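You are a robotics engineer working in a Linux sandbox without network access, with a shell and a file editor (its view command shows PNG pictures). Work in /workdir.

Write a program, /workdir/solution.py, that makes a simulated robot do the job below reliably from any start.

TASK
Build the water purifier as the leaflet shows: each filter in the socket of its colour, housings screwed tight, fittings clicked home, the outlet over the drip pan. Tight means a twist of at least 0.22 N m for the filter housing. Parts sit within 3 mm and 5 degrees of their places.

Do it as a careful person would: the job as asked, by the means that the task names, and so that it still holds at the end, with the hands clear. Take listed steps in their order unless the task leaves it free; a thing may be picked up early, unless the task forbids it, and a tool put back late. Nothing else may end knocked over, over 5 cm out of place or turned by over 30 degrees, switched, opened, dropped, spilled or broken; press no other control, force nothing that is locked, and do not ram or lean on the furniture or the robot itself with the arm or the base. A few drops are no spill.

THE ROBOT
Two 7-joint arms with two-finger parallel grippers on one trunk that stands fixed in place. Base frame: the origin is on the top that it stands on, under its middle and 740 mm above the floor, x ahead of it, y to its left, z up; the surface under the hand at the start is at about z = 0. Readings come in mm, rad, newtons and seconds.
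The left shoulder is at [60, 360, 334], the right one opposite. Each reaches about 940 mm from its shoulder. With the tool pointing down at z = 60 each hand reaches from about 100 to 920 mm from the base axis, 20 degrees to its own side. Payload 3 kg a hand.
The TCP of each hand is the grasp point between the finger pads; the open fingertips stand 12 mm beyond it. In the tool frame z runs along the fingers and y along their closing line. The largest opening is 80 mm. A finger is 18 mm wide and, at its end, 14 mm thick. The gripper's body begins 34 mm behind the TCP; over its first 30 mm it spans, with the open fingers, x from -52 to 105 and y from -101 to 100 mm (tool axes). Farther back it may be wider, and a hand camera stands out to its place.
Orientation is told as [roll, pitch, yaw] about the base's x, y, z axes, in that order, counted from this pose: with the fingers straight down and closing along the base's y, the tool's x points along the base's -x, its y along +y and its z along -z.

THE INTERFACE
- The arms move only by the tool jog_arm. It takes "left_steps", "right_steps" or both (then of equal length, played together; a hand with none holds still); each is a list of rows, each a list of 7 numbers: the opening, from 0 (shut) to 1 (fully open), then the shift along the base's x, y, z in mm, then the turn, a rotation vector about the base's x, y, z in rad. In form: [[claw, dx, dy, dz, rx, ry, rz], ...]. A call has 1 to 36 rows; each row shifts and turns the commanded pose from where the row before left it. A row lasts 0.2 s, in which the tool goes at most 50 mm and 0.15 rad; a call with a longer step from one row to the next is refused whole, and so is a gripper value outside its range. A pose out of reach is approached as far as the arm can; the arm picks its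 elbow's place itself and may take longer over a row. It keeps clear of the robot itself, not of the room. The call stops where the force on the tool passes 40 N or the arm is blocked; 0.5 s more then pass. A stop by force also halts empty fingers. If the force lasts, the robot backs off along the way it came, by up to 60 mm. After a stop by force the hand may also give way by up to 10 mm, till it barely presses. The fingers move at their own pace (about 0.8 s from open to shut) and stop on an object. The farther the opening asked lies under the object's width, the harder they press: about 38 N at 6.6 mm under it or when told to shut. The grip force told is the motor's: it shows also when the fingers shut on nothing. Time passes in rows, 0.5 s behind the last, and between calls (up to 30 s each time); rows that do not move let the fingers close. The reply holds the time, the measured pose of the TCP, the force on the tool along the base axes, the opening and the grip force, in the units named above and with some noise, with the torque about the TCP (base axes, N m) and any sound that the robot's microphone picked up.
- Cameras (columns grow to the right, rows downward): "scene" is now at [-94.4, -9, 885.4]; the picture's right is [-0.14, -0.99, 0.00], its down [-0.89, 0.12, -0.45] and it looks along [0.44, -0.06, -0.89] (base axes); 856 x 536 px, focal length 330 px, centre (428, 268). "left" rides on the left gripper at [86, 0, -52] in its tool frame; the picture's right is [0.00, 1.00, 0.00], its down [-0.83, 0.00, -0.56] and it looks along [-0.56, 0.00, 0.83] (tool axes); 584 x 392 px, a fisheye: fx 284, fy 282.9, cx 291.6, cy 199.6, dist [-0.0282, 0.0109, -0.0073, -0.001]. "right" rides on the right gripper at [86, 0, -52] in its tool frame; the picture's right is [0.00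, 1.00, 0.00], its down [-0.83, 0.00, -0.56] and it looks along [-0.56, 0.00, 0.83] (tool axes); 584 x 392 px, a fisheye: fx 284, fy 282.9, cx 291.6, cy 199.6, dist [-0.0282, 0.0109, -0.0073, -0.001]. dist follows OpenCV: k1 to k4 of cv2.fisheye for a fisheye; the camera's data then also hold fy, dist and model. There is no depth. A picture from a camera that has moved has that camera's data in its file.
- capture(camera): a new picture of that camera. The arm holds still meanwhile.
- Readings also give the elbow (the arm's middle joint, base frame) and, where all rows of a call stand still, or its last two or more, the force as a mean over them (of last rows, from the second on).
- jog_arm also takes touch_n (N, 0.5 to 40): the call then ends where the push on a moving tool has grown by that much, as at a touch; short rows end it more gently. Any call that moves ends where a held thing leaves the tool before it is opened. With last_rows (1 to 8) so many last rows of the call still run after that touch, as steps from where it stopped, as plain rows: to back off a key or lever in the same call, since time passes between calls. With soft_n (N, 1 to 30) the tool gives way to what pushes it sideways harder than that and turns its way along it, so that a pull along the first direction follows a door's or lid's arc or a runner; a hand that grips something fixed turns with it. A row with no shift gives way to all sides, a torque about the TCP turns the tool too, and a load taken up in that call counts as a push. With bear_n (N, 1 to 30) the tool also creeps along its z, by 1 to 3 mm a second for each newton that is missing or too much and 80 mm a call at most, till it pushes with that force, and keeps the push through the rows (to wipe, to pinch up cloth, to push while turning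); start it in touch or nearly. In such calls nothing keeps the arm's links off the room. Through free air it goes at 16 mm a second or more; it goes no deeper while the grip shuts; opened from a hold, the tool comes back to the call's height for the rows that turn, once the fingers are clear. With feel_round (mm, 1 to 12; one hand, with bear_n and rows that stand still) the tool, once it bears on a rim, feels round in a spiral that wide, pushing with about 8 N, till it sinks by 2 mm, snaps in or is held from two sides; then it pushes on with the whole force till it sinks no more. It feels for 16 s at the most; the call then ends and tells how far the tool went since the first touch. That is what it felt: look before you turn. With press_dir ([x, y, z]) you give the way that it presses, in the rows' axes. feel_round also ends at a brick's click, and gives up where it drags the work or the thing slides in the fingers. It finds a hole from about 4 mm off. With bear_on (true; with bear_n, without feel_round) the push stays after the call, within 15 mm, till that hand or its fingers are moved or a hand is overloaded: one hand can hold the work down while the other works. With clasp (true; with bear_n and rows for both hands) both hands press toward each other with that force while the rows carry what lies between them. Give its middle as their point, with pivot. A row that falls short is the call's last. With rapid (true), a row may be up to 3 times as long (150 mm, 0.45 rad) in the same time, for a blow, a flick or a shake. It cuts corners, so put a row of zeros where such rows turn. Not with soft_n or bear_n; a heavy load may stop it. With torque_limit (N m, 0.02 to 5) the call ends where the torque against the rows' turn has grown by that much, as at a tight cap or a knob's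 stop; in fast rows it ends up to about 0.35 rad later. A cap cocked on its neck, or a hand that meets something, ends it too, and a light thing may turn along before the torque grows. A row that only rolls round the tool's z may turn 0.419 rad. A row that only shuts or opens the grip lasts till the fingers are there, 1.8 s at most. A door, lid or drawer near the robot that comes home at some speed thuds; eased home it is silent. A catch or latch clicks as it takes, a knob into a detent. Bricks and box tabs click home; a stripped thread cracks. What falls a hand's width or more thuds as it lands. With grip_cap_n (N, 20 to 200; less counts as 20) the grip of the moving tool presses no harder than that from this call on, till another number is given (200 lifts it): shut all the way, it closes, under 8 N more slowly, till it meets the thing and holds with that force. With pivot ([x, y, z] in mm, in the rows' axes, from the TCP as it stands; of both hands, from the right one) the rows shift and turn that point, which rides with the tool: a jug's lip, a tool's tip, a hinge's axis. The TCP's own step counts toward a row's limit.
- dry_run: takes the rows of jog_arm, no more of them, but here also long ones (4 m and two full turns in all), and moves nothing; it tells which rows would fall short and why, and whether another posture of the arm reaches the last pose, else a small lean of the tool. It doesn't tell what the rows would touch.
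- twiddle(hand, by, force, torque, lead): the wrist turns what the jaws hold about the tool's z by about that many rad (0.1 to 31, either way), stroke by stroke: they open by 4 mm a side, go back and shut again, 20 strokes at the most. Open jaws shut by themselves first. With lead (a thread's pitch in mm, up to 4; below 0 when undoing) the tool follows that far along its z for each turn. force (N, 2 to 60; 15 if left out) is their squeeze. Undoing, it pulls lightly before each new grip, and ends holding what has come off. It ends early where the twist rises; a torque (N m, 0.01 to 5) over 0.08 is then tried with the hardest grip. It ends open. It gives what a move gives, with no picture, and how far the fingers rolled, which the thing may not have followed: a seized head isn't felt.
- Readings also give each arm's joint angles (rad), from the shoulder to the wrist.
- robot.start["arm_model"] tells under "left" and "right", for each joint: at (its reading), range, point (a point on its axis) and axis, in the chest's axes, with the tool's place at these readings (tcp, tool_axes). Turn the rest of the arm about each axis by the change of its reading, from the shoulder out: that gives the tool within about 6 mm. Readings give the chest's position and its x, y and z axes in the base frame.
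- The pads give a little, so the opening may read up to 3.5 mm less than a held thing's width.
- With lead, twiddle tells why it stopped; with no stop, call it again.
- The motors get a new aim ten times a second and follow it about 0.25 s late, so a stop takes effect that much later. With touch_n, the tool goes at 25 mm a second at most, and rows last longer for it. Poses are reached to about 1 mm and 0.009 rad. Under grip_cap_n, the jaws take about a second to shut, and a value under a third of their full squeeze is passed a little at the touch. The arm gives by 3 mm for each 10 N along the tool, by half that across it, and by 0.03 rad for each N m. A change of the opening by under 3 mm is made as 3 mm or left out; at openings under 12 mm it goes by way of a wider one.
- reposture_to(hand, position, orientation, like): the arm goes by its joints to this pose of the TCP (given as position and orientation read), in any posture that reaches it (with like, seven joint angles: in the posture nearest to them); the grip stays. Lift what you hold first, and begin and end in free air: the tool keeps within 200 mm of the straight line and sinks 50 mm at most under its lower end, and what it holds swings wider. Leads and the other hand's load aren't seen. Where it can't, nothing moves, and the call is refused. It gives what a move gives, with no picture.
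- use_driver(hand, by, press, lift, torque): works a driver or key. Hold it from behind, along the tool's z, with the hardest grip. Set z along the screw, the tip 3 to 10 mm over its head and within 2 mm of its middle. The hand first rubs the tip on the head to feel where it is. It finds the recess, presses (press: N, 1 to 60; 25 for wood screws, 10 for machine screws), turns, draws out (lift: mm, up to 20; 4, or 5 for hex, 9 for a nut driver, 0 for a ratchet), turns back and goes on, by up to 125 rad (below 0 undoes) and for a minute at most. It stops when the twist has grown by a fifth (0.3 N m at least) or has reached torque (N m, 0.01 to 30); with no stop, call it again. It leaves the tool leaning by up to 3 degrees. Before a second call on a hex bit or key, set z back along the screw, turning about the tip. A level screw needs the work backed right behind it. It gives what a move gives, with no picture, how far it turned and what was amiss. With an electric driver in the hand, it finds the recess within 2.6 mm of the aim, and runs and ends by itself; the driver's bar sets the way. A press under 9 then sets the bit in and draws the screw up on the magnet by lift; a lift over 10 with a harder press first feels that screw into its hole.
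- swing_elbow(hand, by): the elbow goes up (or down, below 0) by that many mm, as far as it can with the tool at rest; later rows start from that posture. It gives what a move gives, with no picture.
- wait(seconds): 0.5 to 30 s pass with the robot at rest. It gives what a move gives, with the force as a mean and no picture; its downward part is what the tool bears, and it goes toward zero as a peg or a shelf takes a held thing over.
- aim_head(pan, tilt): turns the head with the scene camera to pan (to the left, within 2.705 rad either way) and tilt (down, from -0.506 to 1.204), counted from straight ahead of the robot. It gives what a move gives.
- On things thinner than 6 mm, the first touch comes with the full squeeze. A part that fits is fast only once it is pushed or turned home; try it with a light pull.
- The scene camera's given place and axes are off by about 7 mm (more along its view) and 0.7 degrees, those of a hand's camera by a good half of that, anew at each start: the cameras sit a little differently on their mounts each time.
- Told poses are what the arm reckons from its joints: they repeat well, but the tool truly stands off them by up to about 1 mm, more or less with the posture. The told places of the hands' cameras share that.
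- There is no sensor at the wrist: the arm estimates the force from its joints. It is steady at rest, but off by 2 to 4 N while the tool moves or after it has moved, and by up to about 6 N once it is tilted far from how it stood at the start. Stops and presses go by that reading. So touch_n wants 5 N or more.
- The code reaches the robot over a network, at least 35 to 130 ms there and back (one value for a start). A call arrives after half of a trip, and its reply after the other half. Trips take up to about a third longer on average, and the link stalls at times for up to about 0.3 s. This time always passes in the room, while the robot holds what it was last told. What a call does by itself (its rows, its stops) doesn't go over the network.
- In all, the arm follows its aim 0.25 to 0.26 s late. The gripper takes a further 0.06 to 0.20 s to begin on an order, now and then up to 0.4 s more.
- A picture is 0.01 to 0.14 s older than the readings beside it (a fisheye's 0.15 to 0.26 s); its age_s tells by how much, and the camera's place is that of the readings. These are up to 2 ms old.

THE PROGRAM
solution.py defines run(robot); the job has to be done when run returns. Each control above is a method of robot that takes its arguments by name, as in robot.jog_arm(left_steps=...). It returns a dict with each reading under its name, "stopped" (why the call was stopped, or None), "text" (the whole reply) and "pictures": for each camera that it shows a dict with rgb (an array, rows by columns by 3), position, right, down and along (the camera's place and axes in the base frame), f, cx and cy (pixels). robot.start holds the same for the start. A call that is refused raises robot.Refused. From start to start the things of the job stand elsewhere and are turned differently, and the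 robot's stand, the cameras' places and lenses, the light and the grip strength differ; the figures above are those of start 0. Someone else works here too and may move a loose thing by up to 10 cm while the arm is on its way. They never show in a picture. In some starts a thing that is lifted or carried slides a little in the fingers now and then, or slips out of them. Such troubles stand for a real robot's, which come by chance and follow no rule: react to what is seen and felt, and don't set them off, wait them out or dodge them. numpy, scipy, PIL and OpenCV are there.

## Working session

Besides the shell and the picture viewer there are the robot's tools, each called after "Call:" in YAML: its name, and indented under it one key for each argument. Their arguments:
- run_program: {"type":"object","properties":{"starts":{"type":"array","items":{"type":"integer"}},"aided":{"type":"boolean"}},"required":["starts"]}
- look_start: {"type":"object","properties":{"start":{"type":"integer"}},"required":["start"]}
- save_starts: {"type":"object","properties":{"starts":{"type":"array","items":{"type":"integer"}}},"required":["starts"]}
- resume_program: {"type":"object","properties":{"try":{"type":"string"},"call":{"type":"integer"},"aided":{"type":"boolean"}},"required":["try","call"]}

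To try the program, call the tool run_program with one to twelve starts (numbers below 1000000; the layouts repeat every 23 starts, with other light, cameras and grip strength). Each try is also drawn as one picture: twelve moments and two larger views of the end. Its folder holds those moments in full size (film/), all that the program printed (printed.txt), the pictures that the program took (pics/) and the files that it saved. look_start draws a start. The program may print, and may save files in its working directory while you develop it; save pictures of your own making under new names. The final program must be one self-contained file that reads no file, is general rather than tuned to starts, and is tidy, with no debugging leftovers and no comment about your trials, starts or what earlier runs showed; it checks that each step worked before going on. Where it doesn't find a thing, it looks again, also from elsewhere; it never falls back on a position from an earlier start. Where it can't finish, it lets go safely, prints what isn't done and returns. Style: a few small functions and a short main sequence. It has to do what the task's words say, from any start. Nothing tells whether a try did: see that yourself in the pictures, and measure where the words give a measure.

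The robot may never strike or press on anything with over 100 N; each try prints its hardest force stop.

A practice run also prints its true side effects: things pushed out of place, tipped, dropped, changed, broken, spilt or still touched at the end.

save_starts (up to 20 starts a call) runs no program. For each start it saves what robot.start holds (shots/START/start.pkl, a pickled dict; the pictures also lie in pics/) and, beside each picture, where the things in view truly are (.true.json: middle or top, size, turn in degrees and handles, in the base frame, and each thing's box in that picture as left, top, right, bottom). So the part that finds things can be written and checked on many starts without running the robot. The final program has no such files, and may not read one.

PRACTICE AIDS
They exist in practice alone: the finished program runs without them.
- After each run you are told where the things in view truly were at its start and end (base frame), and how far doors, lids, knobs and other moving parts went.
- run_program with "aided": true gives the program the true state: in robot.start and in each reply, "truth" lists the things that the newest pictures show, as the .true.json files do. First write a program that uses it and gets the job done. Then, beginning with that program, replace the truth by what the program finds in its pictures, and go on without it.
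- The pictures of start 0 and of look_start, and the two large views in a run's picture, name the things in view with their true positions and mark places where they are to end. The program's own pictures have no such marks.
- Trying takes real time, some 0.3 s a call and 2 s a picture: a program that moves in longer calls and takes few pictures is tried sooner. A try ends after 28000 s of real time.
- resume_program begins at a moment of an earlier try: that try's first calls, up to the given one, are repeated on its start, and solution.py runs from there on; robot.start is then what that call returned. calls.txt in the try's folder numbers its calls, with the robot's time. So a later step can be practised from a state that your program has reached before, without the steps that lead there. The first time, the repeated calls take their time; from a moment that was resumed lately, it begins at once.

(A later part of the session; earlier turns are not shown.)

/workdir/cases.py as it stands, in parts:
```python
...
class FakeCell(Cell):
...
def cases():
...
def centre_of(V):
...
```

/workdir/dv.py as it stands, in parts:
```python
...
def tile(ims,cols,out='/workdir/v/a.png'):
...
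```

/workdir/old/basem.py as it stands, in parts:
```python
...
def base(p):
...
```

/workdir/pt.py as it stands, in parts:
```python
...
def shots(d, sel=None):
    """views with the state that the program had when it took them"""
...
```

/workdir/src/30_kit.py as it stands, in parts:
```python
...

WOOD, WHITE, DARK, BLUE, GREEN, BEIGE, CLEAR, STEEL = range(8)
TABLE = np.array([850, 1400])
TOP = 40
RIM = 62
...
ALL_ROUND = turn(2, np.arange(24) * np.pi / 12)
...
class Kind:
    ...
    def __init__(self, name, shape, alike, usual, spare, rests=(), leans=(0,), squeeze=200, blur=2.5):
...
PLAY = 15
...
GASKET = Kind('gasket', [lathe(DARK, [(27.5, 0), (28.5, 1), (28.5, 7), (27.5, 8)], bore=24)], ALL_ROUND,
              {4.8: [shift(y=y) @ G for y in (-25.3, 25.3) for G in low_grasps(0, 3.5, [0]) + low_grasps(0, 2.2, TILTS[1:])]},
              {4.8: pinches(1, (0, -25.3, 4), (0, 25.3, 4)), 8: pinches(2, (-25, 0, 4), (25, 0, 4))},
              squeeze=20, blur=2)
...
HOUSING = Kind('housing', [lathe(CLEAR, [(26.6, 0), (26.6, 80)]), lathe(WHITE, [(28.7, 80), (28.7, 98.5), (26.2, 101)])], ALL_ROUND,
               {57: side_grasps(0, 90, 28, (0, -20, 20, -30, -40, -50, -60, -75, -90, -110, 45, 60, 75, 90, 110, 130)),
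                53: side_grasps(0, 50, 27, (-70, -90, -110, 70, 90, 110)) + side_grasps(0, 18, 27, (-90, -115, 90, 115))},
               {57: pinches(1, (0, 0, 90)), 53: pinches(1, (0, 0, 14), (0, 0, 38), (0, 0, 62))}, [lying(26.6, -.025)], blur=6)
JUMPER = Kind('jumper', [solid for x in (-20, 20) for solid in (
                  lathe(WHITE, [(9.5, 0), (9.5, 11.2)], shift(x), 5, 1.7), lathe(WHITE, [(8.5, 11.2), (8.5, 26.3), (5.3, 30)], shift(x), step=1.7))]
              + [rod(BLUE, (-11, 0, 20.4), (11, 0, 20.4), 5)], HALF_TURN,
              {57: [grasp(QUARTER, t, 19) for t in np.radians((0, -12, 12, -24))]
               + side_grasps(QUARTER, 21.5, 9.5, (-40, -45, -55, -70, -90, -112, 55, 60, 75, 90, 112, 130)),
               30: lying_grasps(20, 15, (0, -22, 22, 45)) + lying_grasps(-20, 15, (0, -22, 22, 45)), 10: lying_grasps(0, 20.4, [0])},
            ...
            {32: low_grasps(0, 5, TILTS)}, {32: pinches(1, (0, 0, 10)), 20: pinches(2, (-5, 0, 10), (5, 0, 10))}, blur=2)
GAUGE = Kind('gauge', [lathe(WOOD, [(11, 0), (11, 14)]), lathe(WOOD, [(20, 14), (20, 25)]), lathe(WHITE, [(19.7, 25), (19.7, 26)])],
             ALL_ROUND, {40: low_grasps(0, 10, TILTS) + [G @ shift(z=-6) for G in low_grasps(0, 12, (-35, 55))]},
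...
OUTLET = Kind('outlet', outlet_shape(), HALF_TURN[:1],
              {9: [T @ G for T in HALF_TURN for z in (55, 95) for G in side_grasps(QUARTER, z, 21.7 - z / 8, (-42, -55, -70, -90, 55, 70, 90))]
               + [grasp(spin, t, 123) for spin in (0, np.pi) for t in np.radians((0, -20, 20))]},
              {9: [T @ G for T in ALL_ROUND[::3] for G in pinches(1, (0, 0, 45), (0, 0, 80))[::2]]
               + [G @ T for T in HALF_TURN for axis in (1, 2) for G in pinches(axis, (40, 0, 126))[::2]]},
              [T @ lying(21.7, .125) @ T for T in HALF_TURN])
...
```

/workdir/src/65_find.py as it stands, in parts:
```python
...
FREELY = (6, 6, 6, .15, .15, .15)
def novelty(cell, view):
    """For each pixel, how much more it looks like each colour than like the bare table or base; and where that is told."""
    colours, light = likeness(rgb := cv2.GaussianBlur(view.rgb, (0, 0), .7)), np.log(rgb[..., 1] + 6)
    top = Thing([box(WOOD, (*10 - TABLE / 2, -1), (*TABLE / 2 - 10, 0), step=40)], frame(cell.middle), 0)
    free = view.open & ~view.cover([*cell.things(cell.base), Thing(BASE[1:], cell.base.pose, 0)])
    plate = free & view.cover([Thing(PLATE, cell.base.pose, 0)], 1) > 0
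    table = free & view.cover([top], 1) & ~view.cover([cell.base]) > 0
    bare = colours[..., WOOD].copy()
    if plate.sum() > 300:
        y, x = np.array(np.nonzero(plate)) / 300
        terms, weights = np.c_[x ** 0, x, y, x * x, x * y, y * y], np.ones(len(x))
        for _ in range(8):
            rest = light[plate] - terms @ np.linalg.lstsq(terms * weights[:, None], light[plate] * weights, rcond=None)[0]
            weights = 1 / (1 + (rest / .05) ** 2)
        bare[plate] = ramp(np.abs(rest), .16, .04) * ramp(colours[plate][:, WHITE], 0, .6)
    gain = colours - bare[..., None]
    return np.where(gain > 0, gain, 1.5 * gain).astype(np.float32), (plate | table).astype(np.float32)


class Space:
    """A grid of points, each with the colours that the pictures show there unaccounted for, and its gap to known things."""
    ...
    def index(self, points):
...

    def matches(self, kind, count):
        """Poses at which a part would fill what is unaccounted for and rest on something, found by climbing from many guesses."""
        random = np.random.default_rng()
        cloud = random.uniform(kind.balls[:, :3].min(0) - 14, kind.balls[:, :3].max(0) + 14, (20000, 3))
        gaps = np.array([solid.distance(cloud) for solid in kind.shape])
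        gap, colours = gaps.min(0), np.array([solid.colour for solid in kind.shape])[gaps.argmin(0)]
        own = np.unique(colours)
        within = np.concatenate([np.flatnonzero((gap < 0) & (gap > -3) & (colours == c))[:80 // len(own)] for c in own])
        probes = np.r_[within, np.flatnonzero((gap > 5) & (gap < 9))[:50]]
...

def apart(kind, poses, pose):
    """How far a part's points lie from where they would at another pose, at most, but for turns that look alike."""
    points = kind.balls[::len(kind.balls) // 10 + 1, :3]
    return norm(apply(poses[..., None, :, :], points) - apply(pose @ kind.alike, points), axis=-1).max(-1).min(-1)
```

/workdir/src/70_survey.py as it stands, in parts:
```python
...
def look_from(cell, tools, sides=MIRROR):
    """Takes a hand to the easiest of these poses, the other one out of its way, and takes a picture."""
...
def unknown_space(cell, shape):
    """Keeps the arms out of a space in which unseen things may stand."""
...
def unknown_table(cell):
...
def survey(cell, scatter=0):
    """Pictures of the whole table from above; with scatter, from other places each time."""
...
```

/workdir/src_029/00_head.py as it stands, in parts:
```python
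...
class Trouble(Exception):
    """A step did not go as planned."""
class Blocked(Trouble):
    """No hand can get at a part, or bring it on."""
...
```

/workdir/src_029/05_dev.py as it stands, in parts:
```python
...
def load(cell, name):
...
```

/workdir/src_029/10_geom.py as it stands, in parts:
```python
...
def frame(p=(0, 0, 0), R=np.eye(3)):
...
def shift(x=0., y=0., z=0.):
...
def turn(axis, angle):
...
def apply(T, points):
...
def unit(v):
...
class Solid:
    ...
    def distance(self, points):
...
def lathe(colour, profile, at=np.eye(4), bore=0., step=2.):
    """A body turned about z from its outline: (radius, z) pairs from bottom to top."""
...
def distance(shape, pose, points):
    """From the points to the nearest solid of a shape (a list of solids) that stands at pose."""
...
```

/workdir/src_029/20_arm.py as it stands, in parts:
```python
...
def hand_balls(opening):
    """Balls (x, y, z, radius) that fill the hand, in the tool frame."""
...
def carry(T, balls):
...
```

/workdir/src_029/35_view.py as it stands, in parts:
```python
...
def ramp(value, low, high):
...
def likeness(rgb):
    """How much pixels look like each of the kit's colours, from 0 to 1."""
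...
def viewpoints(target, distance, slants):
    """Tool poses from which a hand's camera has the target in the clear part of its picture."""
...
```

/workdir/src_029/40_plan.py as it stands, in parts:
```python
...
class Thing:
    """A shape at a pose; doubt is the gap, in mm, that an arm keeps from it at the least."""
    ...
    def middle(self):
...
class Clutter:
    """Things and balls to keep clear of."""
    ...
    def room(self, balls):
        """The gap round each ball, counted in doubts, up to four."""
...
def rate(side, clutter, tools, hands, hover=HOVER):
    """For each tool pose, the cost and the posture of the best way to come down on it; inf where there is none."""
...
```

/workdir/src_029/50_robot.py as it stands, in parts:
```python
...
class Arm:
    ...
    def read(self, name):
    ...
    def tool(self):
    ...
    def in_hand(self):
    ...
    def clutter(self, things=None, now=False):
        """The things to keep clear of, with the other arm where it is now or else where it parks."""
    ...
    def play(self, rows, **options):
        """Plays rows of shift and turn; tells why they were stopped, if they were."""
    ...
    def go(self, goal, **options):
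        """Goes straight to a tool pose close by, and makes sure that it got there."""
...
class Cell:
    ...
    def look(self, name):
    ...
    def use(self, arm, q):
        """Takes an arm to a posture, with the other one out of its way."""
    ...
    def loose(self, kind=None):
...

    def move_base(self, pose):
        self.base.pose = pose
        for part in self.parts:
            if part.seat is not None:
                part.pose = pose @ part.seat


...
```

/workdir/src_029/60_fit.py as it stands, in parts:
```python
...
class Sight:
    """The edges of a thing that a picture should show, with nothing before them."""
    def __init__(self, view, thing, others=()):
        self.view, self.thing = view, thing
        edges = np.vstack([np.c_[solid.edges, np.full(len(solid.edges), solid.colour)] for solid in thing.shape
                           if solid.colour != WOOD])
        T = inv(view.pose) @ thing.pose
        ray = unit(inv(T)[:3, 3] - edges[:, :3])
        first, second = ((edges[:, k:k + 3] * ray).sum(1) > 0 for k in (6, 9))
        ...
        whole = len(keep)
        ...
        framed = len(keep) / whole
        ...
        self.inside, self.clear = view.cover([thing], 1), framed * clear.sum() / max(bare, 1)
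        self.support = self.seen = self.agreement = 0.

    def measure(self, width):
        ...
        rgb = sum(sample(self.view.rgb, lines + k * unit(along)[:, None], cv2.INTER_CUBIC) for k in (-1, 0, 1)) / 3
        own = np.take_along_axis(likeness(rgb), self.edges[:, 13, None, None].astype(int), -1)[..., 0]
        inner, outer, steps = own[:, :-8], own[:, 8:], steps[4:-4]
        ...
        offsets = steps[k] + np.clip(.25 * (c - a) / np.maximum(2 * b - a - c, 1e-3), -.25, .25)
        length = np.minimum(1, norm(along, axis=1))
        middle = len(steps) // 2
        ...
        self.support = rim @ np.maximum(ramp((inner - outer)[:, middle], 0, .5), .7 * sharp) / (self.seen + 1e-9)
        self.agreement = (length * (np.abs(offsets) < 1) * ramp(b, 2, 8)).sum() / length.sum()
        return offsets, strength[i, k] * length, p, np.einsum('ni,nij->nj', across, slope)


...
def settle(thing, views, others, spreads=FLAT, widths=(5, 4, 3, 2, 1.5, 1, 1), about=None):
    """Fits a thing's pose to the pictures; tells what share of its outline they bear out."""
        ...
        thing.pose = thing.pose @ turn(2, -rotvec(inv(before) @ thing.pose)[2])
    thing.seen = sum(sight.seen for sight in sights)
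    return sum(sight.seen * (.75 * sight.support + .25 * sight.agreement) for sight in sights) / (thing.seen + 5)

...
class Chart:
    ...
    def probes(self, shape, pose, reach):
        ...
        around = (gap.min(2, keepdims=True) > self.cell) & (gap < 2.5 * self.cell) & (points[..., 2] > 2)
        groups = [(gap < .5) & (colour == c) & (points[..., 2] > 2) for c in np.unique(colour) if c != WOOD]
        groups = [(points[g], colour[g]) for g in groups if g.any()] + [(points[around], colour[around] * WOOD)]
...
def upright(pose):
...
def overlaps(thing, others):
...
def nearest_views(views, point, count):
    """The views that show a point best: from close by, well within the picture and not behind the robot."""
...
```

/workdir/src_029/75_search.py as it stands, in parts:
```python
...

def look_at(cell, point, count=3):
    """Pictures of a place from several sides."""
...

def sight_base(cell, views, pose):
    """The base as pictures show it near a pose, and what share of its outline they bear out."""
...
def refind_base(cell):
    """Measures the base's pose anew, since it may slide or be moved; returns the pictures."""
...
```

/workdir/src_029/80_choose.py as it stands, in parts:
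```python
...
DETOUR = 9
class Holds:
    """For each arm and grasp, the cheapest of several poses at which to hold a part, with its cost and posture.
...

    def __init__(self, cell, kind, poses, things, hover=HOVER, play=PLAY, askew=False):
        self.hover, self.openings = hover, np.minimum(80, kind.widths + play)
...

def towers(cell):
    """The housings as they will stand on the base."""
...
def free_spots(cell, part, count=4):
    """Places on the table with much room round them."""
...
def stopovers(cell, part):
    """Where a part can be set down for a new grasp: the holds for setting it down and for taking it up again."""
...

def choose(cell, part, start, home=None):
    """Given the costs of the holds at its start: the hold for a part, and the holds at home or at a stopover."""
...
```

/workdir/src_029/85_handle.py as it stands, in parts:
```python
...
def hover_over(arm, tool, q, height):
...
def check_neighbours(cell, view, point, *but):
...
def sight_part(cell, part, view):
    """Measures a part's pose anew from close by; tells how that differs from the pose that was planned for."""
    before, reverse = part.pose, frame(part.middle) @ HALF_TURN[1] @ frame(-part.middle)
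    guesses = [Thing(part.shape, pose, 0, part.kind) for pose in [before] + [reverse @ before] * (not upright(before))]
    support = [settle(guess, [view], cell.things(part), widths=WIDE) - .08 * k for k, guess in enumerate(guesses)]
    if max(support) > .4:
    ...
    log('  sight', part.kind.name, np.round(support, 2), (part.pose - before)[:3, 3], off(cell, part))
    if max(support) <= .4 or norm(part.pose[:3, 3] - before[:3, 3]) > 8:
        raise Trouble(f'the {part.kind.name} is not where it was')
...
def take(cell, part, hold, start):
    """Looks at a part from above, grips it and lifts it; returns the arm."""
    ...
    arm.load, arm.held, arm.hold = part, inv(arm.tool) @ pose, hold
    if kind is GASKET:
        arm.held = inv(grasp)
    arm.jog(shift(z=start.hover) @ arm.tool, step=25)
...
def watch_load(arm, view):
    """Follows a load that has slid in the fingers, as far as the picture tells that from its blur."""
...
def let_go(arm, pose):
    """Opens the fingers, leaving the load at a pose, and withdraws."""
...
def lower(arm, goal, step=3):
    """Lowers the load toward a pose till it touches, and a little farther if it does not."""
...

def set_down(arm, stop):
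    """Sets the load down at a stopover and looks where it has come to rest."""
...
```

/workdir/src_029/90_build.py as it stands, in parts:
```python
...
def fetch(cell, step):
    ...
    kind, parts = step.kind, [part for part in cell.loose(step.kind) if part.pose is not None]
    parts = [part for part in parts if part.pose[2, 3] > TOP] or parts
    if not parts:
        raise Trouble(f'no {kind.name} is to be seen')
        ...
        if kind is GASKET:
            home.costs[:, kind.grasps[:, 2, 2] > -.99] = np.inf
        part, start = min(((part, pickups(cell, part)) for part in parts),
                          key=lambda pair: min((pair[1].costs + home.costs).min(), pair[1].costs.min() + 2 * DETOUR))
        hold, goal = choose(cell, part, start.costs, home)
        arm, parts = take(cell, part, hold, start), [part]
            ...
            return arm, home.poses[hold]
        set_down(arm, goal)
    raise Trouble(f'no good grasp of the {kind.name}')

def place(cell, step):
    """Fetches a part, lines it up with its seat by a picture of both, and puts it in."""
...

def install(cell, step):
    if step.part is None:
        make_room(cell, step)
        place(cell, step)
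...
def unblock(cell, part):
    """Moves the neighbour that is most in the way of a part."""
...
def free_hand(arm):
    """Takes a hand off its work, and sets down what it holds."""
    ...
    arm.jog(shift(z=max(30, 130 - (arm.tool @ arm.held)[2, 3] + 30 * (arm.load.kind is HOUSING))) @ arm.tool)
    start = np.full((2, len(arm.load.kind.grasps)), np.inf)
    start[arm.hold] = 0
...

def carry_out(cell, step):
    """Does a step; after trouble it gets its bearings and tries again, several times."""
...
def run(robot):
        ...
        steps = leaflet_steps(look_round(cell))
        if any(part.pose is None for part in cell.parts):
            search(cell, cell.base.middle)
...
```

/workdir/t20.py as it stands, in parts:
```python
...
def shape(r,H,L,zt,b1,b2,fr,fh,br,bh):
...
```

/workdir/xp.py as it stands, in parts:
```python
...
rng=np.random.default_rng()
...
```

View /workdir/v/a.png

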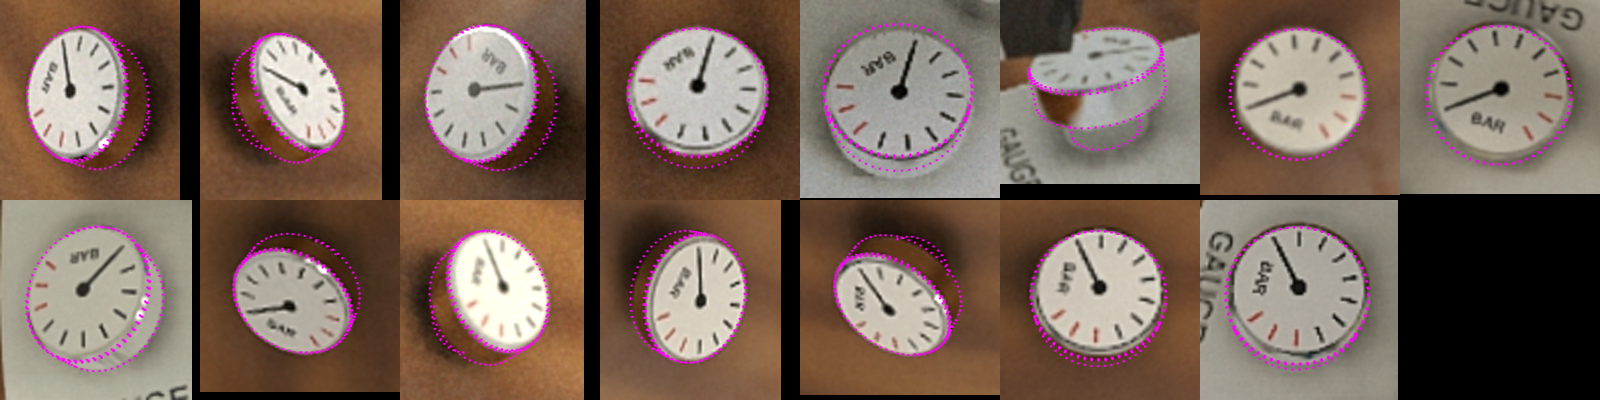

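```bash
cd /workdir && python - <<'E'
def sub(f,a,b,n=1):
    s=open(f).read(); assert a in s,(f,a); open(f,'w').write(s.replace(a,b,n))
def between(f,a,b,new):
    s=open(f).read(); i=s.index(a); j=s.index(b,i) if b else len(s); open(f,'w').write(s[:i]+new+s[j:])
k='src/30_kit.py'
sub(k,"CLEAR, STEEL = range(8)\n","CLEAR, STEEL = range(8)\nCHROME = WOOD\n")
sub(k,"[lathe(WOOD, [(11, 0), (11, 14)]), lathe(WOOD, [(20, 14), (20, 25)]),","[lathe(CHROME, [(11, 0), (11, 14)], bore=5), lathe(CHROME, [(20, 14), (20, 25)]),")
f='src/60_fit.py'
sub(f,"""for solid in thing.shape
                           if solid.colour != WOOD])""","for solid in thing.shape])")
sub(f,"""        own = np.take_along_axis(likeness(rgb), self.edges[:, 13, None, None].astype(int), -1)[..., 0]""",
"""        chrome = self.edges[:, 13] == CHROME
        own = likeness(rgb)[np.arange(len(p)), :, np.where(chrome, STEEL, self.edges[:, 13]).astype(int)]""")
sub(f,"length = np.minimum(1, norm(along, axis=1))","length = np.minimum(1, norm(along, axis=1)) * (1 - .7 * chrome)")
sub(f,"""        self.agreement = (length * (np.abs(offsets) < 1) * ramp(b, 2, 8)).sum() / length.sum()
""","""        self.agreement = (length * (np.abs(offsets) < 1) * ramp(b, 2, 8)).sum() / length.sum()
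        self.length = length.sum()
""")
sub(f,"self.support = self.seen = self.agreement = 0.","self.support = self.seen = self.agreement = self.length = 0.")
sub(f,"    thing.seen = sum(sight.seen for sight in sights)\n","    thing.seen, thing.sights = sum(sight.seen for sight in sights), sights\n")
sub(f,"if c != WOOD]","if c != CHROME]")

f='src/65_find.py'
sub(f,"""    colours, light = likeness(rgb := cv2.GaussianBlur(view.rgb, (0, 0), .7)), np.log(rgb[..., 1] + 6)
""","""    colours = likeness(cv2.GaussianBlur(view.rgb, (0, 0), .7))
    light = np.log(cv2.blur(cv2.morphologyEx(view.rgb[..., 1], cv2.MORPH_CLOSE, np.ones((3, 3))), (3, 3)) + 6)
""")
sub(f,"""    gain = colours - bare[..., None]
""","""    colours[..., CHROME] = 1
    gain = colours - bare[..., None]
""")
between(f,"    def matches(self","def apart",'''    def scorer(self, kind):
        """A measure of how well poses of a part, about its middle, fill what is unaccounted for and rest on something;
        and the points within the part that it goes by, with their colours."""
        cloud = np.random.default_rng(0).uniform(kind.points.min(0) - 10, kind.points.max(0) + 10, (30000, 3))
        gaps = np.array([solid.distance(cloud) for solid in kind.shape])
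        gap, colours = gaps.min(0), np.array([solid.colour for solid in kind.shape])[gaps.argmin(0)]
        own = np.unique(colours)
        within = np.concatenate([np.flatnonzero((gap < 0) & (gap > -3) & (colours == c))[:80 // len(own)] for c in own])
        probes, n = np.r_[within, np.flatnonzero((gap > 5) & (gap < 9))[:50]], len(within)
        cloud, colours = cloud[probes] - kind.middle, colours[probes]

        def score(poses):
            k = self.index(apply(poses, cloud))
            votes = self.votes[k, colours]
            return votes[:, :n].mean(1) - .5 * votes[:, n:].clip(0).mean(1) - .03 * (self.gap[k[:, :n]].min(1) - 4).clip(0)
        return score, cloud[:n], colours[:n]

    def matches(self, kind, count):
        """The best poses for a part at different places and attitudes, with their scores, climbed to from many guesses."""
        random, (score, cloud, colours) = np.random.default_rng(), self.scorer(kind)
        anchors, poses = random.integers(len(cloud), size=30000), frame(R=Rotation.random(30000).as_matrix())
        for colour in np.unique(colours):
            chance, k = self.votes[:, colour].clip(1e-3).astype(float) ** 3, colours[anchors] == colour
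            poses[k, :3, 3] = random.choice(self.points, k.sum(), p=chance / chance.sum())
        poses[:, :3, 3] -= np.einsum('nij,nj->ni', poses[:, :3, :3], cloud[anchors])
        scores, ups = score(poses), attitudes(kind)

        def ranks():
            niche = np.c_[poses[:, :2, 3] // 90, (poses[:, 2, :3] @ ups.reshape(-1, 3).T).argmax(1) % ups.shape[1]] @ (9000, 90, 1)
            order = np.lexsort((-scores, niche))
            return (np.arange(len(order)) - np.searchsorted(niche[order], niche[order]))[np.argsort(order)]

        for kept, spread in zip(np.geomspace(2500, 600, 90).astype(int), np.geomspace(7, 1.2, 90)):
            best = np.argsort(.008 * ranks() - scores)[:kept]
            poses, scores = poses[best], scores[best]
            moves = random.normal(0, spread, (kept, 6)) * (random.random((kept, 6)) < .6)
            tried = poses @ frame(moves[:, :3], Rotation.from_rotvec(moves[:, 3:] / norm(cloud, axis=1).mean()).as_matrix())
            better = (new := score(tried)) > scores
            poses[better], scores[better] = tried[better], new[better]
        best = np.argsort(ranks() - scores)[:count]
        return [(scores[k], poses[k] @ frame(-kind.middle)) for k in best if scores[k] > max(0, scores.max() - .35)]


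def attitudes(kind):
    """Directions in a part that may point up, some 45 degrees apart, for each of its turns that look alike."""
    ups = np.zeros((len(kind.alike), 0, 3))
    for up in unit(np.array([v for v in itertools.product((0, -1, 1), repeat=3) if any(v)])):
        if (ups @ up < .95).all():
            ups = np.concatenate([ups, (kind.alike[:, :3, :3] @ up)[:, None]], 1)
    return ups


def as_rested(kind, pose):
    """The pose of rest on the table that is nearest to a pose, and whether the two are all but the same."""
    rests = (kind.rests[:, None] @ kind.alike).reshape(-1, 4, 4)
    rest = rests[np.argmax(rests[:, 2, :3] @ pose[2, :3])]
    R = pose @ inv(rest)
    rest = turn(2, np.arctan2(R[1, 0] - R[0, 1], R[0, 0] + R[1, 1])) @ rest
    way = apply(pose - rest, kind.middle[None])[0]
    return shift(*way[:2]) @ rest, R[2, 2] > .975 and abs(way[2]) < 5


def astray(part):
    return not as_rested(part.kind, part.pose)[1]


def guesses(cell, views, low, high, step, count):
    """Where and how the pictures show the lost parts: pairs of a merit and a thing, the best first."""
    space, found = Space(cell, views, low, high, step), []
    for kind in {part.kind for part in cell.lost()}:
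        for score, pose in space.matches(kind, count):
            guess = Thing(kind.shape, pose, 0, kind)
            shown = nearest_views(views, guess.middle, 4)
            support = settle(guess, shown, cell.things(), FREELY, (6, 4, 3, 2, 1.5, 1, 1))
            if kind is GASKET and guess.pose[2, 2] < 0:
                guess.pose = guess.pose @ shift(z=8) @ turn(0, np.pi)
            if not astray(guess):
                guess.pose = as_rested(kind, guess.pose)[0]
                support = settle(guess, shown, cell.things(), widths=(3, 2, 1.5, 1, 1)) + .05
            guess.info = score, support
            found.append((.5 * score + support, guess))
    return sorted(found, key=lambda pair: -pair[0])


''')
sub('src/50_robot.py',"    def move_base(self","""    def lost(self):
        return [part for part in self.parts if part.pose is None]

    def move_base(self""")

f='src/75_search.py'
between(f,"def look_at(","def sight_base",'''def look_at(cell, point, distance=300):
    """Pictures of a place from four sides, with the hands kept over whatever may stand there."""
    with unknown_space(cell, [lathe(WOOD, [(170, 0), (170, 115)], shift(*point[:2]))]):
        views = [look_from(cell, side) for side in viewpoints(point, distance, (-.45, -.65)).reshape(4, -1, 4, 4)]
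        if sum(map(bool, views)) < 3:
            views += [look_from(cell, side) for side in viewpoints(point, 380, (.3, 0, -.3)).reshape(3, -1, 4, 4)]
    return [view for view in views if view]


def has_left(cell, part, views):
    """Whether pictures that show a part's place well fail to show the part there. Several of them also refit its pose."""
    shown = [view for view in nearest_views(views, part.middle, 4) if Sight(view, part, cell.things(part)).clear > .6]
    if not shown:
        return False
    guess = Thing(part.shape, part.pose, 0, part.kind)
    support = settle(guess, shown, cell.things(part), widths=(3, 2, 1.5, 1, 1))
    if support < .6: log('    left?', part.kind.name, part.middle, '%.2f' % support, len(shown), off(cell, part))
    if support < (.35 if len(shown) < 3 or astray(part) else .5) or norm(guess.middle - part.middle) > 8:
        return True
    if len(shown) > 2 and norm(shown[2].pose[:3, 3] - part.middle) < 450:
        part.pose = guess.pose
    return False


def recheck(cell, views):
    for part in cell.loose():
        if part.pose is not None and has_left(cell, part, views):
            part.pose = None


def adopt(cell, guess):
    part = next(part for part in cell.lost() if part.kind is guess.kind)
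    part.pose = guess.pose
    log('  found', part.kind.name, part.middle.round(), 'tilt %.0f' % np.degrees(np.arccos(part.pose[2, 2].clip(-1, 1))), np.round(guess.info, 2), 'astray' * astray(part), off(cell, part))


def identify(cell, place):
    """Looks closely at a place and takes note of the lost parts that it plainly shows; returns the next best guess."""
    TAG[:] = ['close', str(COUNT[0])]
    views = look_at(cell, place, 240)
    TAG[:] = []
    recheck(cell, views)
    while cell.lost() and (found := guesses(cell, views, place[:2] - 120, place[:2] + 120, 3, 20)):
        log('    guesses', [(g.kind.name, *np.round(g.info, 2).tolist()) for _, g in found[:4]])
        if found[0][0] < .85:
            return found[:1]
        adopt(cell, found[0][1])
    return []


def search(cell, spot):
    """Finds the base and the loose parts that have left their places: first round a spot, then all over the table."""
    views, doubtful, places = refind_base(cell), [], []
    low, high = cell.middle[:2] - TABLE / 2, cell.middle[:2] + TABLE / 2
    for reach in (330, 2000):
        with unknown_table(cell) if reach > 1000 else contextlib.nullcontext():
            views += survey(cell, 60) if reach > 1000 else look_at(cell, spot, 360) if norm(spot - cell.base.middle) > 120 else []
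        recheck(cell, views)
        looks = len(places) + len(cell.lost()) + 1
        for _, guess in cell.lost() and guesses(cell, views, np.maximum(low, spot[:2] - reach), np.minimum(high, spot[:2] + reach), 5, 30):
            if len(places) < looks and any(part.kind is guess.kind for part in cell.lost()) and all(
                    norm(guess.middle - place) > 70 for place in places):
                places.append(guess.middle)
                log('  place', guess.kind.name, guess.middle.round(), np.round(guess.info, 2), 't%.0f' % cell.reading['time'])
                doubtful += identify(cell, guess.middle)
        if not cell.lost():
            return
    for merit, guess in sorted(doubtful, key=lambda pair: -pair[0]):
        if merit > .5 and any(part.kind is guess.kind for part in cell.lost()) and not overlaps(guess, cell.things(cell.base)):
            adopt(cell, guess)


''')

f='src/80_choose.py'
between(f,"    def __init__(self, cell, kind, poses","def towers",'''    def __init__(self, cell, kind, poses, things, hover=HOVER, play=PLAY, askew=False, spare=False):
        grasps = kind.grasps[:None if spare else kind.usual]
        self.hover, self.openings = hover, np.minimum(80, kind.widths[:len(grasps)] + play)
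        poses = poses[:, None] + 0 * grasps
        if askew:
            pivots = frame((poses @ grasps)[..., :3, 3])
            poses = np.concatenate([pivots @ turn(2, angle) @ inv(pivots) @ poses for angle in (-.5, -.3, .3, .5)])
        tools = (poses @ grasps).reshape(-1, 4, 4)
        hands = np.tile([hand_balls(opening) for opening in self.openings], (len(poses), 1, 1))
        costs, q = zip(*(rate(arm.side, arm.clutter(things), tools, hands, hover) for arm in cell.arms))
        costs = np.reshape(costs + 2 * (1 + tools[:, 2, 2]) + 3 * askew, (2, len(poses), -1))
        best, each = costs.argmin(1), np.arange(len(grasps))
        self.costs, self.poses = costs.min(1), poses[best, each]
        self.q = np.reshape(q, (2, len(poses), -1, 7))[[[0], [1]], best, each]


def pickups(cell, part, extra=(), spare=False):
    """The holds for taking a part up from where it rests; in a tight spot, with more poses, a shorter way and less play."""
    kind, things = part.kind, [*cell.things(part), Thing(part.shape, part.pose, 1), *extra]
    finer = turn(2, np.arange(72) * np.pi / 36) if len(kind.alike) > 2 and not spare else kind.alike
    ways, found = [(kind.alike, HOVER), (finer, 45, 9)], []
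    for turns, *way in ways + [(kind.alike, 45, 80, True)] * (kind is not JUMPER and not upright(part.pose)):
        found.append(Holds(cell, kind, part.pose @ turns, things, *way, spare=spare))
        for side, grasp in part.failed:
            found[-1].costs[side, grasp:grasp + 1] += 3
        if found[-1].costs.min() < DETOUR:
            break
    return min(found, key=lambda holds: holds.costs.min())


def releases(kind, held, width):
    """Tool poses that stand a held part on the table at the origin, with the angle by which each leaves it from rest."""
    ups = (kind.rests[:, None] @ kind.alike @ inv(held))[..., 2, :3].reshape(-1, 3)
    rolls, tilts = np.radians([*itertools.product(range(-30, 31, 10), range(-90, 91, 6))]).T
    rolls, tilts = np.r_[rolls, np.arcsin(ups[:, 1].clip(-1, 1))], np.r_[tilts, np.arctan2(ups[:, 0], -ups[:, 2])]
    tools = turn(0, rolls) @ turn(1, tilts) @ DOWN
    lowest = apply(tools @ held, kind.balls[:, :3])[..., 2].min(1)
    tools = frame(-np.c_[apply(tools @ held, kind.middle[None])[:, 0, :2], lowest]) @ tools
    clear = (carry(tools, hand_balls(min(80, width + PLAY))) @ (0, 0, 1, -1)).min(1) > 1.8
    return tools, np.where(clear, np.arccos((tools[:, 2, :3] @ ups.T).max(1).clip(-1, 1)), np.inf)


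''')
between(f,"def choose(",None,'''def choose(cell, part, start, home):
    """Given the holds for a part at its start and at its home: the hold to take, and the holds at its next goal."""
    goals, ways = [home], home.costs[None]
    if np.isfinite(start.costs).any() and (start.costs + home.costs).min() > DETOUR:
        stops = stopovers(cell, part)
        goals += [down for down, _ in stops]
        for _ in range(2):
            ways = np.array([home.costs] + [down.costs + DETOUR + (up.costs + ways.min(0)).min() for down, up in stops])
    total = start.costs + ways
    log('  plan', part.kind.name, 'direct %.1f best %.1f' % (total[0].min(), total.min()))
    if np.isinf(total.min()):
        raise Blocked(f'no way to move the {part.kind.name}', part)
    goal, *hold = np.unravel_index(total.argmin(), total.shape)
    return tuple(hold), goals[goal]


def choose_spot(arm):
    """Where a hand best sets its load aside: the load's pose and the arm's posture."""
    cell, part = arm.cell, arm.load
    tools, leans = releases(part.kind, arm.held, part.kind.widths[arm.hold[1]])
    costs = 12 * leans + 2 * tools[:, 2, 2]
    best, things = np.argsort(costs)[:8], cell.things() + towers(cell)
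    tools = (frame(free_spots(cell, part))[:, None, None] @ ALL_ROUND[:, None] @ tools[best]).reshape(-1, 4, 4)
    more, q = rate(arm.side, arm.clutter(things), tools, hand_balls(min(80, arm.gap + PLAY)))
    costs = np.resize(costs[best], len(more)) + more + 5 * (4 - Clutter(things).room(carry(tools @ arm.held, part.kind.balls)).min(1))
    if np.isinf(costs.min()):
        raise Trouble(f'no place to set down the {part.kind.name}')
    return tools[costs.argmin()] @ arm.held, q[costs.argmin()]
''')

f='src/85_handle.py'
sub(f,"""    guesses = [Thing(part.shape, pose, 0, part.kind) for pose in [before] + [reverse @ before] * (not upright(before))]
""","""    poses = [before] if upright(before) or astray(part) else [before, reverse @ before]
    guesses = [Thing(part.shape, pose, 0, part.kind) for pose in poses]
""")
sub(f,"if max(support) <= .4 or norm(","if max(support) <= (.2 if astray(part) else .4) or norm(")
sub(f,"    if kind is GASKET:\n        arm.held = inv(grasp)","    if kind is GASKET and hold[1] < kind.usual:\n        arm.held = inv(grasp)")
between(f,"def set_down(",None,'''def set_down(arm, goal, q):
    """Sets the load down on the table and looks where it has come to rest."""
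    cell, part = arm.cell, arm.load
    hover_over(arm, goal @ inv(arm.held), q, HOVER)
    arm.reach(shift(z=25) @ goal @ inv(arm.held))
    view = cell.look(arm.side)
    watch_load(arm, view)
    check_neighbours(cell, view, goal[:3, 3])
    arm.go(shift(z=15) @ goal @ inv(arm.held), touch_n=8)
    lower(arm, goal)
    say(arm, 'down', goal)
    rested, level = as_rested(part.kind, goal)
    let_go(arm, rested if level else goal)
    if level:
        sight_part(cell, part, cell.look(arm.side))
    else:
        part.pose = None
        identify(cell, goal[:3, 3])
        if part.pose is None:
            raise Trouble(f'the {part.kind.name} is not where it was set down')


def shelve(cell, part):
    """Takes a part to a free spot by any grasp, and turns it toward one of its usual ways to rest."""
    kind, start = part.kind, pickups(cell, part, spare=True)
    costs = start.costs + [12 * releases(kind, inv(grasp), width)[1].min() + (k >= kind.usual) if np.isfinite(start.costs[:, k]).any()
                           else 0 for k, (width, grasp) in enumerate(zip(kind.widths, kind.grasps))]
    log('  shelve', kind.name, 'pick %.1f all %.1f' % (start.costs.min(), costs.min()))
    if np.isinf(costs.min()):
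        raise Blocked(f'no way to move the {kind.name}', part)
    arm = take(cell, part, np.unravel_index(costs.argmin(), costs.shape), start)
    set_down(arm, *choose_spot(arm))
''')

f='src/90_build.py'
sub(f,"    parts = [part for part in parts if part.pose[2, 3] > TOP] or parts\n","")
sub(f,"home.costs[:, kind.grasps[:, 2, 2] > -.99] = np.inf","home.costs[:, kind.grasps[:kind.usual, 2, 2] > -.99] = np.inf")
sub(f,"choose(cell, part, start.costs, home)","choose(cell, part, start, home)")
sub(f,"        set_down(arm, goal)\n","        set_down(arm, goal.poses[hold], goal.q[hold])\n")
sub(f,'''def install(cell, step):
    if step.part is None:
''','''def tidy_up(cell):
    """Brings the parts that lie anyhow to rest on the table, the topmost first."""
    for _ in range(6):
        if strays := [part for part in cell.loose() if part.pose is not None and astray(part)]:
            shelve(cell, max(strays, key=lambda part: part.middle[2]))


def install(cell, step):
    if step.part is None:
        tidy_up(cell)
''')
between(f,"    start = np.full((2,","def carry_out",'''    set_down(arm, *choose_spot(arm))


def recover(cell, trouble):
    if isinstance(trouble, Blocked) and not cell.active.load:
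        return unblock(cell, trouble.part)
    spot = cell.active.tool[:3, 3] * (1, 1, 0)
    free_hand(cell.active)
    search(cell, spot)


''')
sub(f,"if any(part.pose is None for part in cell.parts):","if cell.lost():")
E
cat >> xp.py <<'E'
def drop(cell,kind,n,onbase=.7):
    parts=[p for p in cell.loose(kind) if p.pose is not None]; part=parts[rng.integers(len(parts))]
    start=pickups(cell,part); hold=np.unravel_index(start.costs.argmin(),start.costs.shape)
    if np.isinf(start.costs.min()): raise Trouble('no')
    arm=take(cell,part,hold,start); R0=(arm.tool@arm.held)[:3,:3]; wide=rng.random()>onbase
    if kind in (HOUSING,JUMPER,OUTLET) and rng.random()<.5: R0=np.eye(3)
    for k in range(400):
        if k==200: R0=(arm.tool@arm.held)[:3,:3]
        p=apply(cell.base.pose,np.array([[rng.uniform(-200,200)*(1+.7*wide),rng.uniform(-105,105)*(1+.6*wide),0.]]))[0]
        R=rot(2,rng.uniform(-3.1,3.1))@Rotation.from_rotvec(rng.normal(0,.2,3)).as_matrix()@R0
        T=frame(p,R)@frame(-kind.middle); low=apply(T,kind.balls[:,:3])[:,2].min()
        T=shift(z=rng.uniform(90,170)-low)@T; tool=T@inv(arm.held); v=rot(2,rng.uniform(0,6.3))[:,0]*rng.uniform(3,20)
        c,q=rate(arm.side,arm.clutter(),np.array([tool,frame(3*v)@tool]),arm.in_hand(),hover=0)
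        if c.max()<5: cell.use(arm,q[0]); break
    else: raise Trouble('no spot')
    arm.load=None; part.pose=None
    arm.opening=min(80,kind.widths[hold[1]]+PLAY); arm.play([np.r_[v,0,0,0]]*3)
    log('DROP',n,kind.name,p6(T).round(),v.round(),'t%.0f'%cell.reading['time'])
    raise Trouble('dropped')
def drop_and_tidy(cell,kind,n):
    try: drop(cell,kind,n)
    except Trouble as e: trouble=e; log('!!',e)
    for _ in range(4):
        try:
            recover(cell,trouble); tidy_up(cell)
            if cell.lost(): log('RESULT lost',[p.kind.name for p in cell.lost()]); return False
            log('RESULT ok t%.0f'%cell.reading['time']); return True
        except Trouble as e: trouble=e; log('!!',e,'t%.0f'%cell.reading['time'])
    log('RESULT failed'); return False
E
cat > t53.py <<'E'
from cases import *
import sys,time
C=pickle.load(open('tmp/cases.pkl','rb'))
for n in map(int,sys.argv[1:]):
    d,t,i,ks=C[n]; V=list(shots(d,ks)); cell=FakeCell(d,V[-1]); c=centre_of(V); t0=time.time()
    for p in cell.lost():
        if p is not cell.parts[i]: p.pose=shift(3000)
    G=guesses(cell,V,c[:2]-170,c[:2]+170,3.5,20); adopt(cell,G[0][1]); t1=time.time()
    part=cell.parts[i]; kind=part.kind; start=pickups(cell,part,spare=True); t2=time.time()
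    res=np.array([releases(kind, inv(grasp), width)[1].min() if np.isfinite(start.costs[:, k]).any() else 0 for k, (width, grasp) in enumerate(zip(kind.widths, kind.grasps))])
    costs=start.costs+12*res; h=np.unravel_index(costs.argmin(),costs.shape); t3=time.time()
    print(n,'pick %.1f all %.1f res %.0f'%(start.costs.min(),costs.min(),np.degrees(res[h[1]])),h,kind.widths[h[1]],end=' ')
    if np.isfinite(costs.min()):
        arm=cell.arms[h[0]]; arm.load,arm.held,arm.hold=part,inv(kind.grasps[h[1]]),h; cell.reading[arm.side+'_finger_gap']=kind.widths[h[1]]
        g,q=choose_spot(arm); print(p6(g).round(),end=' ')
    print('times %.0f %.0f %.0f %.0f'%(t1-t0,t2-t1,t3-t2,time.time()-t3),flush=True)
E
python t53.py 0 1 6 7 11 12 16 17 19 21 24 25 28 29 30 31 33
```

```text
  found housing [380. 259.  85.] tilt 180 [0.35 0.3 ] astray 
0 pick 0.3 all 0.6 res 0 (np.int64(0), np.int64(65)) 53 [ 430. -352.   26.    0.  -89.   -0.] times 6 4 0 1
  found gasket [334.  88.  44.] tilt 2 [0.68 0.97] astray 
1 pick 0.4 all 0.4 res 0 (np.int64(0), np.int64(0)) 4.8 [ 540. -372.    0.    0.    0.   15.] times 3 2 0 2
  found outlet [ 456. -185.   69.] tilt 70 [0.42 0.55] astray 
6 pick 0.3 all 0.3 res 0 (np.int64(1), np.int64(188)) 9 [520. 569.   0.   0.   0. -45.] times 9 0 0 1
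  found housing [ 443. -323.   28.] tilt 89 [0.6  0.82]  
7 pick inf all inf res 0 (np.int64(0), np.int64(0)) 57 times 3 6 0 0
  found knob [ 325. -113.   50.] tilt 33 [0.78 0.94] astray 
11 pick 3.2 all 3.2 res 0 (np.int64(1), np.int64(5)) 32 [ 540.  509.    0.    0.    0. -120.] times 4 8 0 1
  found drip pan [97. -3.  9.] tilt 0 [0.65 0.87]  
12 pick inf all inf res 0 (np.int64(0), np.int64(0)) 71 times 8 0 0 0
  found housing [ 84. -16.  28.] tilt 89 [0.57 0.81]  
16 pick 1.7 all 1.7 res 0 (np.int64(1), np.int64(46)) 57 [516. 618.  27.  23.  86. -24.] times 3 1 0 1
  found carbon filter [ 157. -291.   17.] tilt 91 [0.41 0.73]  
17 pick inf all inf res 0 (np.int64(0), np.int64(0)) 34 times 3 6 0 0
  found gauge [175.  67.  -7.] tilt 30 [0.71 0.94] astray 
19 pick inf all inf res 0 (np.int64(0), np.int64(0)) 40 times 5 5 0 0
  found jumper [327. 181.  50.] tilt 89 [0.49 0.68] astray 
21 pick inf all inf res 0 (np.int64(0), np.int64(0)) 57 times 6 0 0 0
  found outlet [401. 274.  44.] tilt 83 [0.52 0.69] astray 
24 pick inf all inf res 0 (np.int64(0), np.int64(0)) 9 times 8 1 0 0
  found drip pan [245. 321.  45.] tilt 172 [0.5 0.7] astray 
25 pick inf all inf res 0 (np.int64(0), np.int64(0)) 71 times 7 1 0 0
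  found gasket [403.  45.  57.] tilt 27 [0.61 0.92] astray 
28 pick 0.3 all 0.3 res 0 (np.int64(0), np.int64(3)) 4.8 [ 540. -425.    0.    0.   -0.  120.] times 2 2 0 1
  found gasket [425.  69.  27.] tilt 64 [0.63 0.91] astray 
29 pick 0.5 all 0.5 res 0 (np.int64(0), np.int64(15)) 4.8 [ 560. -192.    0.    0.    0.   45.] times 2 2 0 1
  found jumper [367. 111.  57.] tilt 3 [0.49 0.67] astray 
30 pick inf all inf res 0 (np.int64(0), np.int64(0)) 57 times 6 0 0 0
  found jumper [502. 318.  15.] tilt 142 [0.5  0.95] astray 
31 pick 0.5 all 1.2 res 0 (np.int64(1), np.int64(69)) 58 [ 376. -357.   10.  -16.  121. -118.] times 5 0 0 1
  found jumper [256. 105.  55.] tilt 179 [0.5  0.71] astray 
33 pick 0.4 all 4.3 res 13 (np.int64(0), np.int64(65)) 58 [ 320.  314.   14. -105.    0.   -0.] times 5 0 0 2
```

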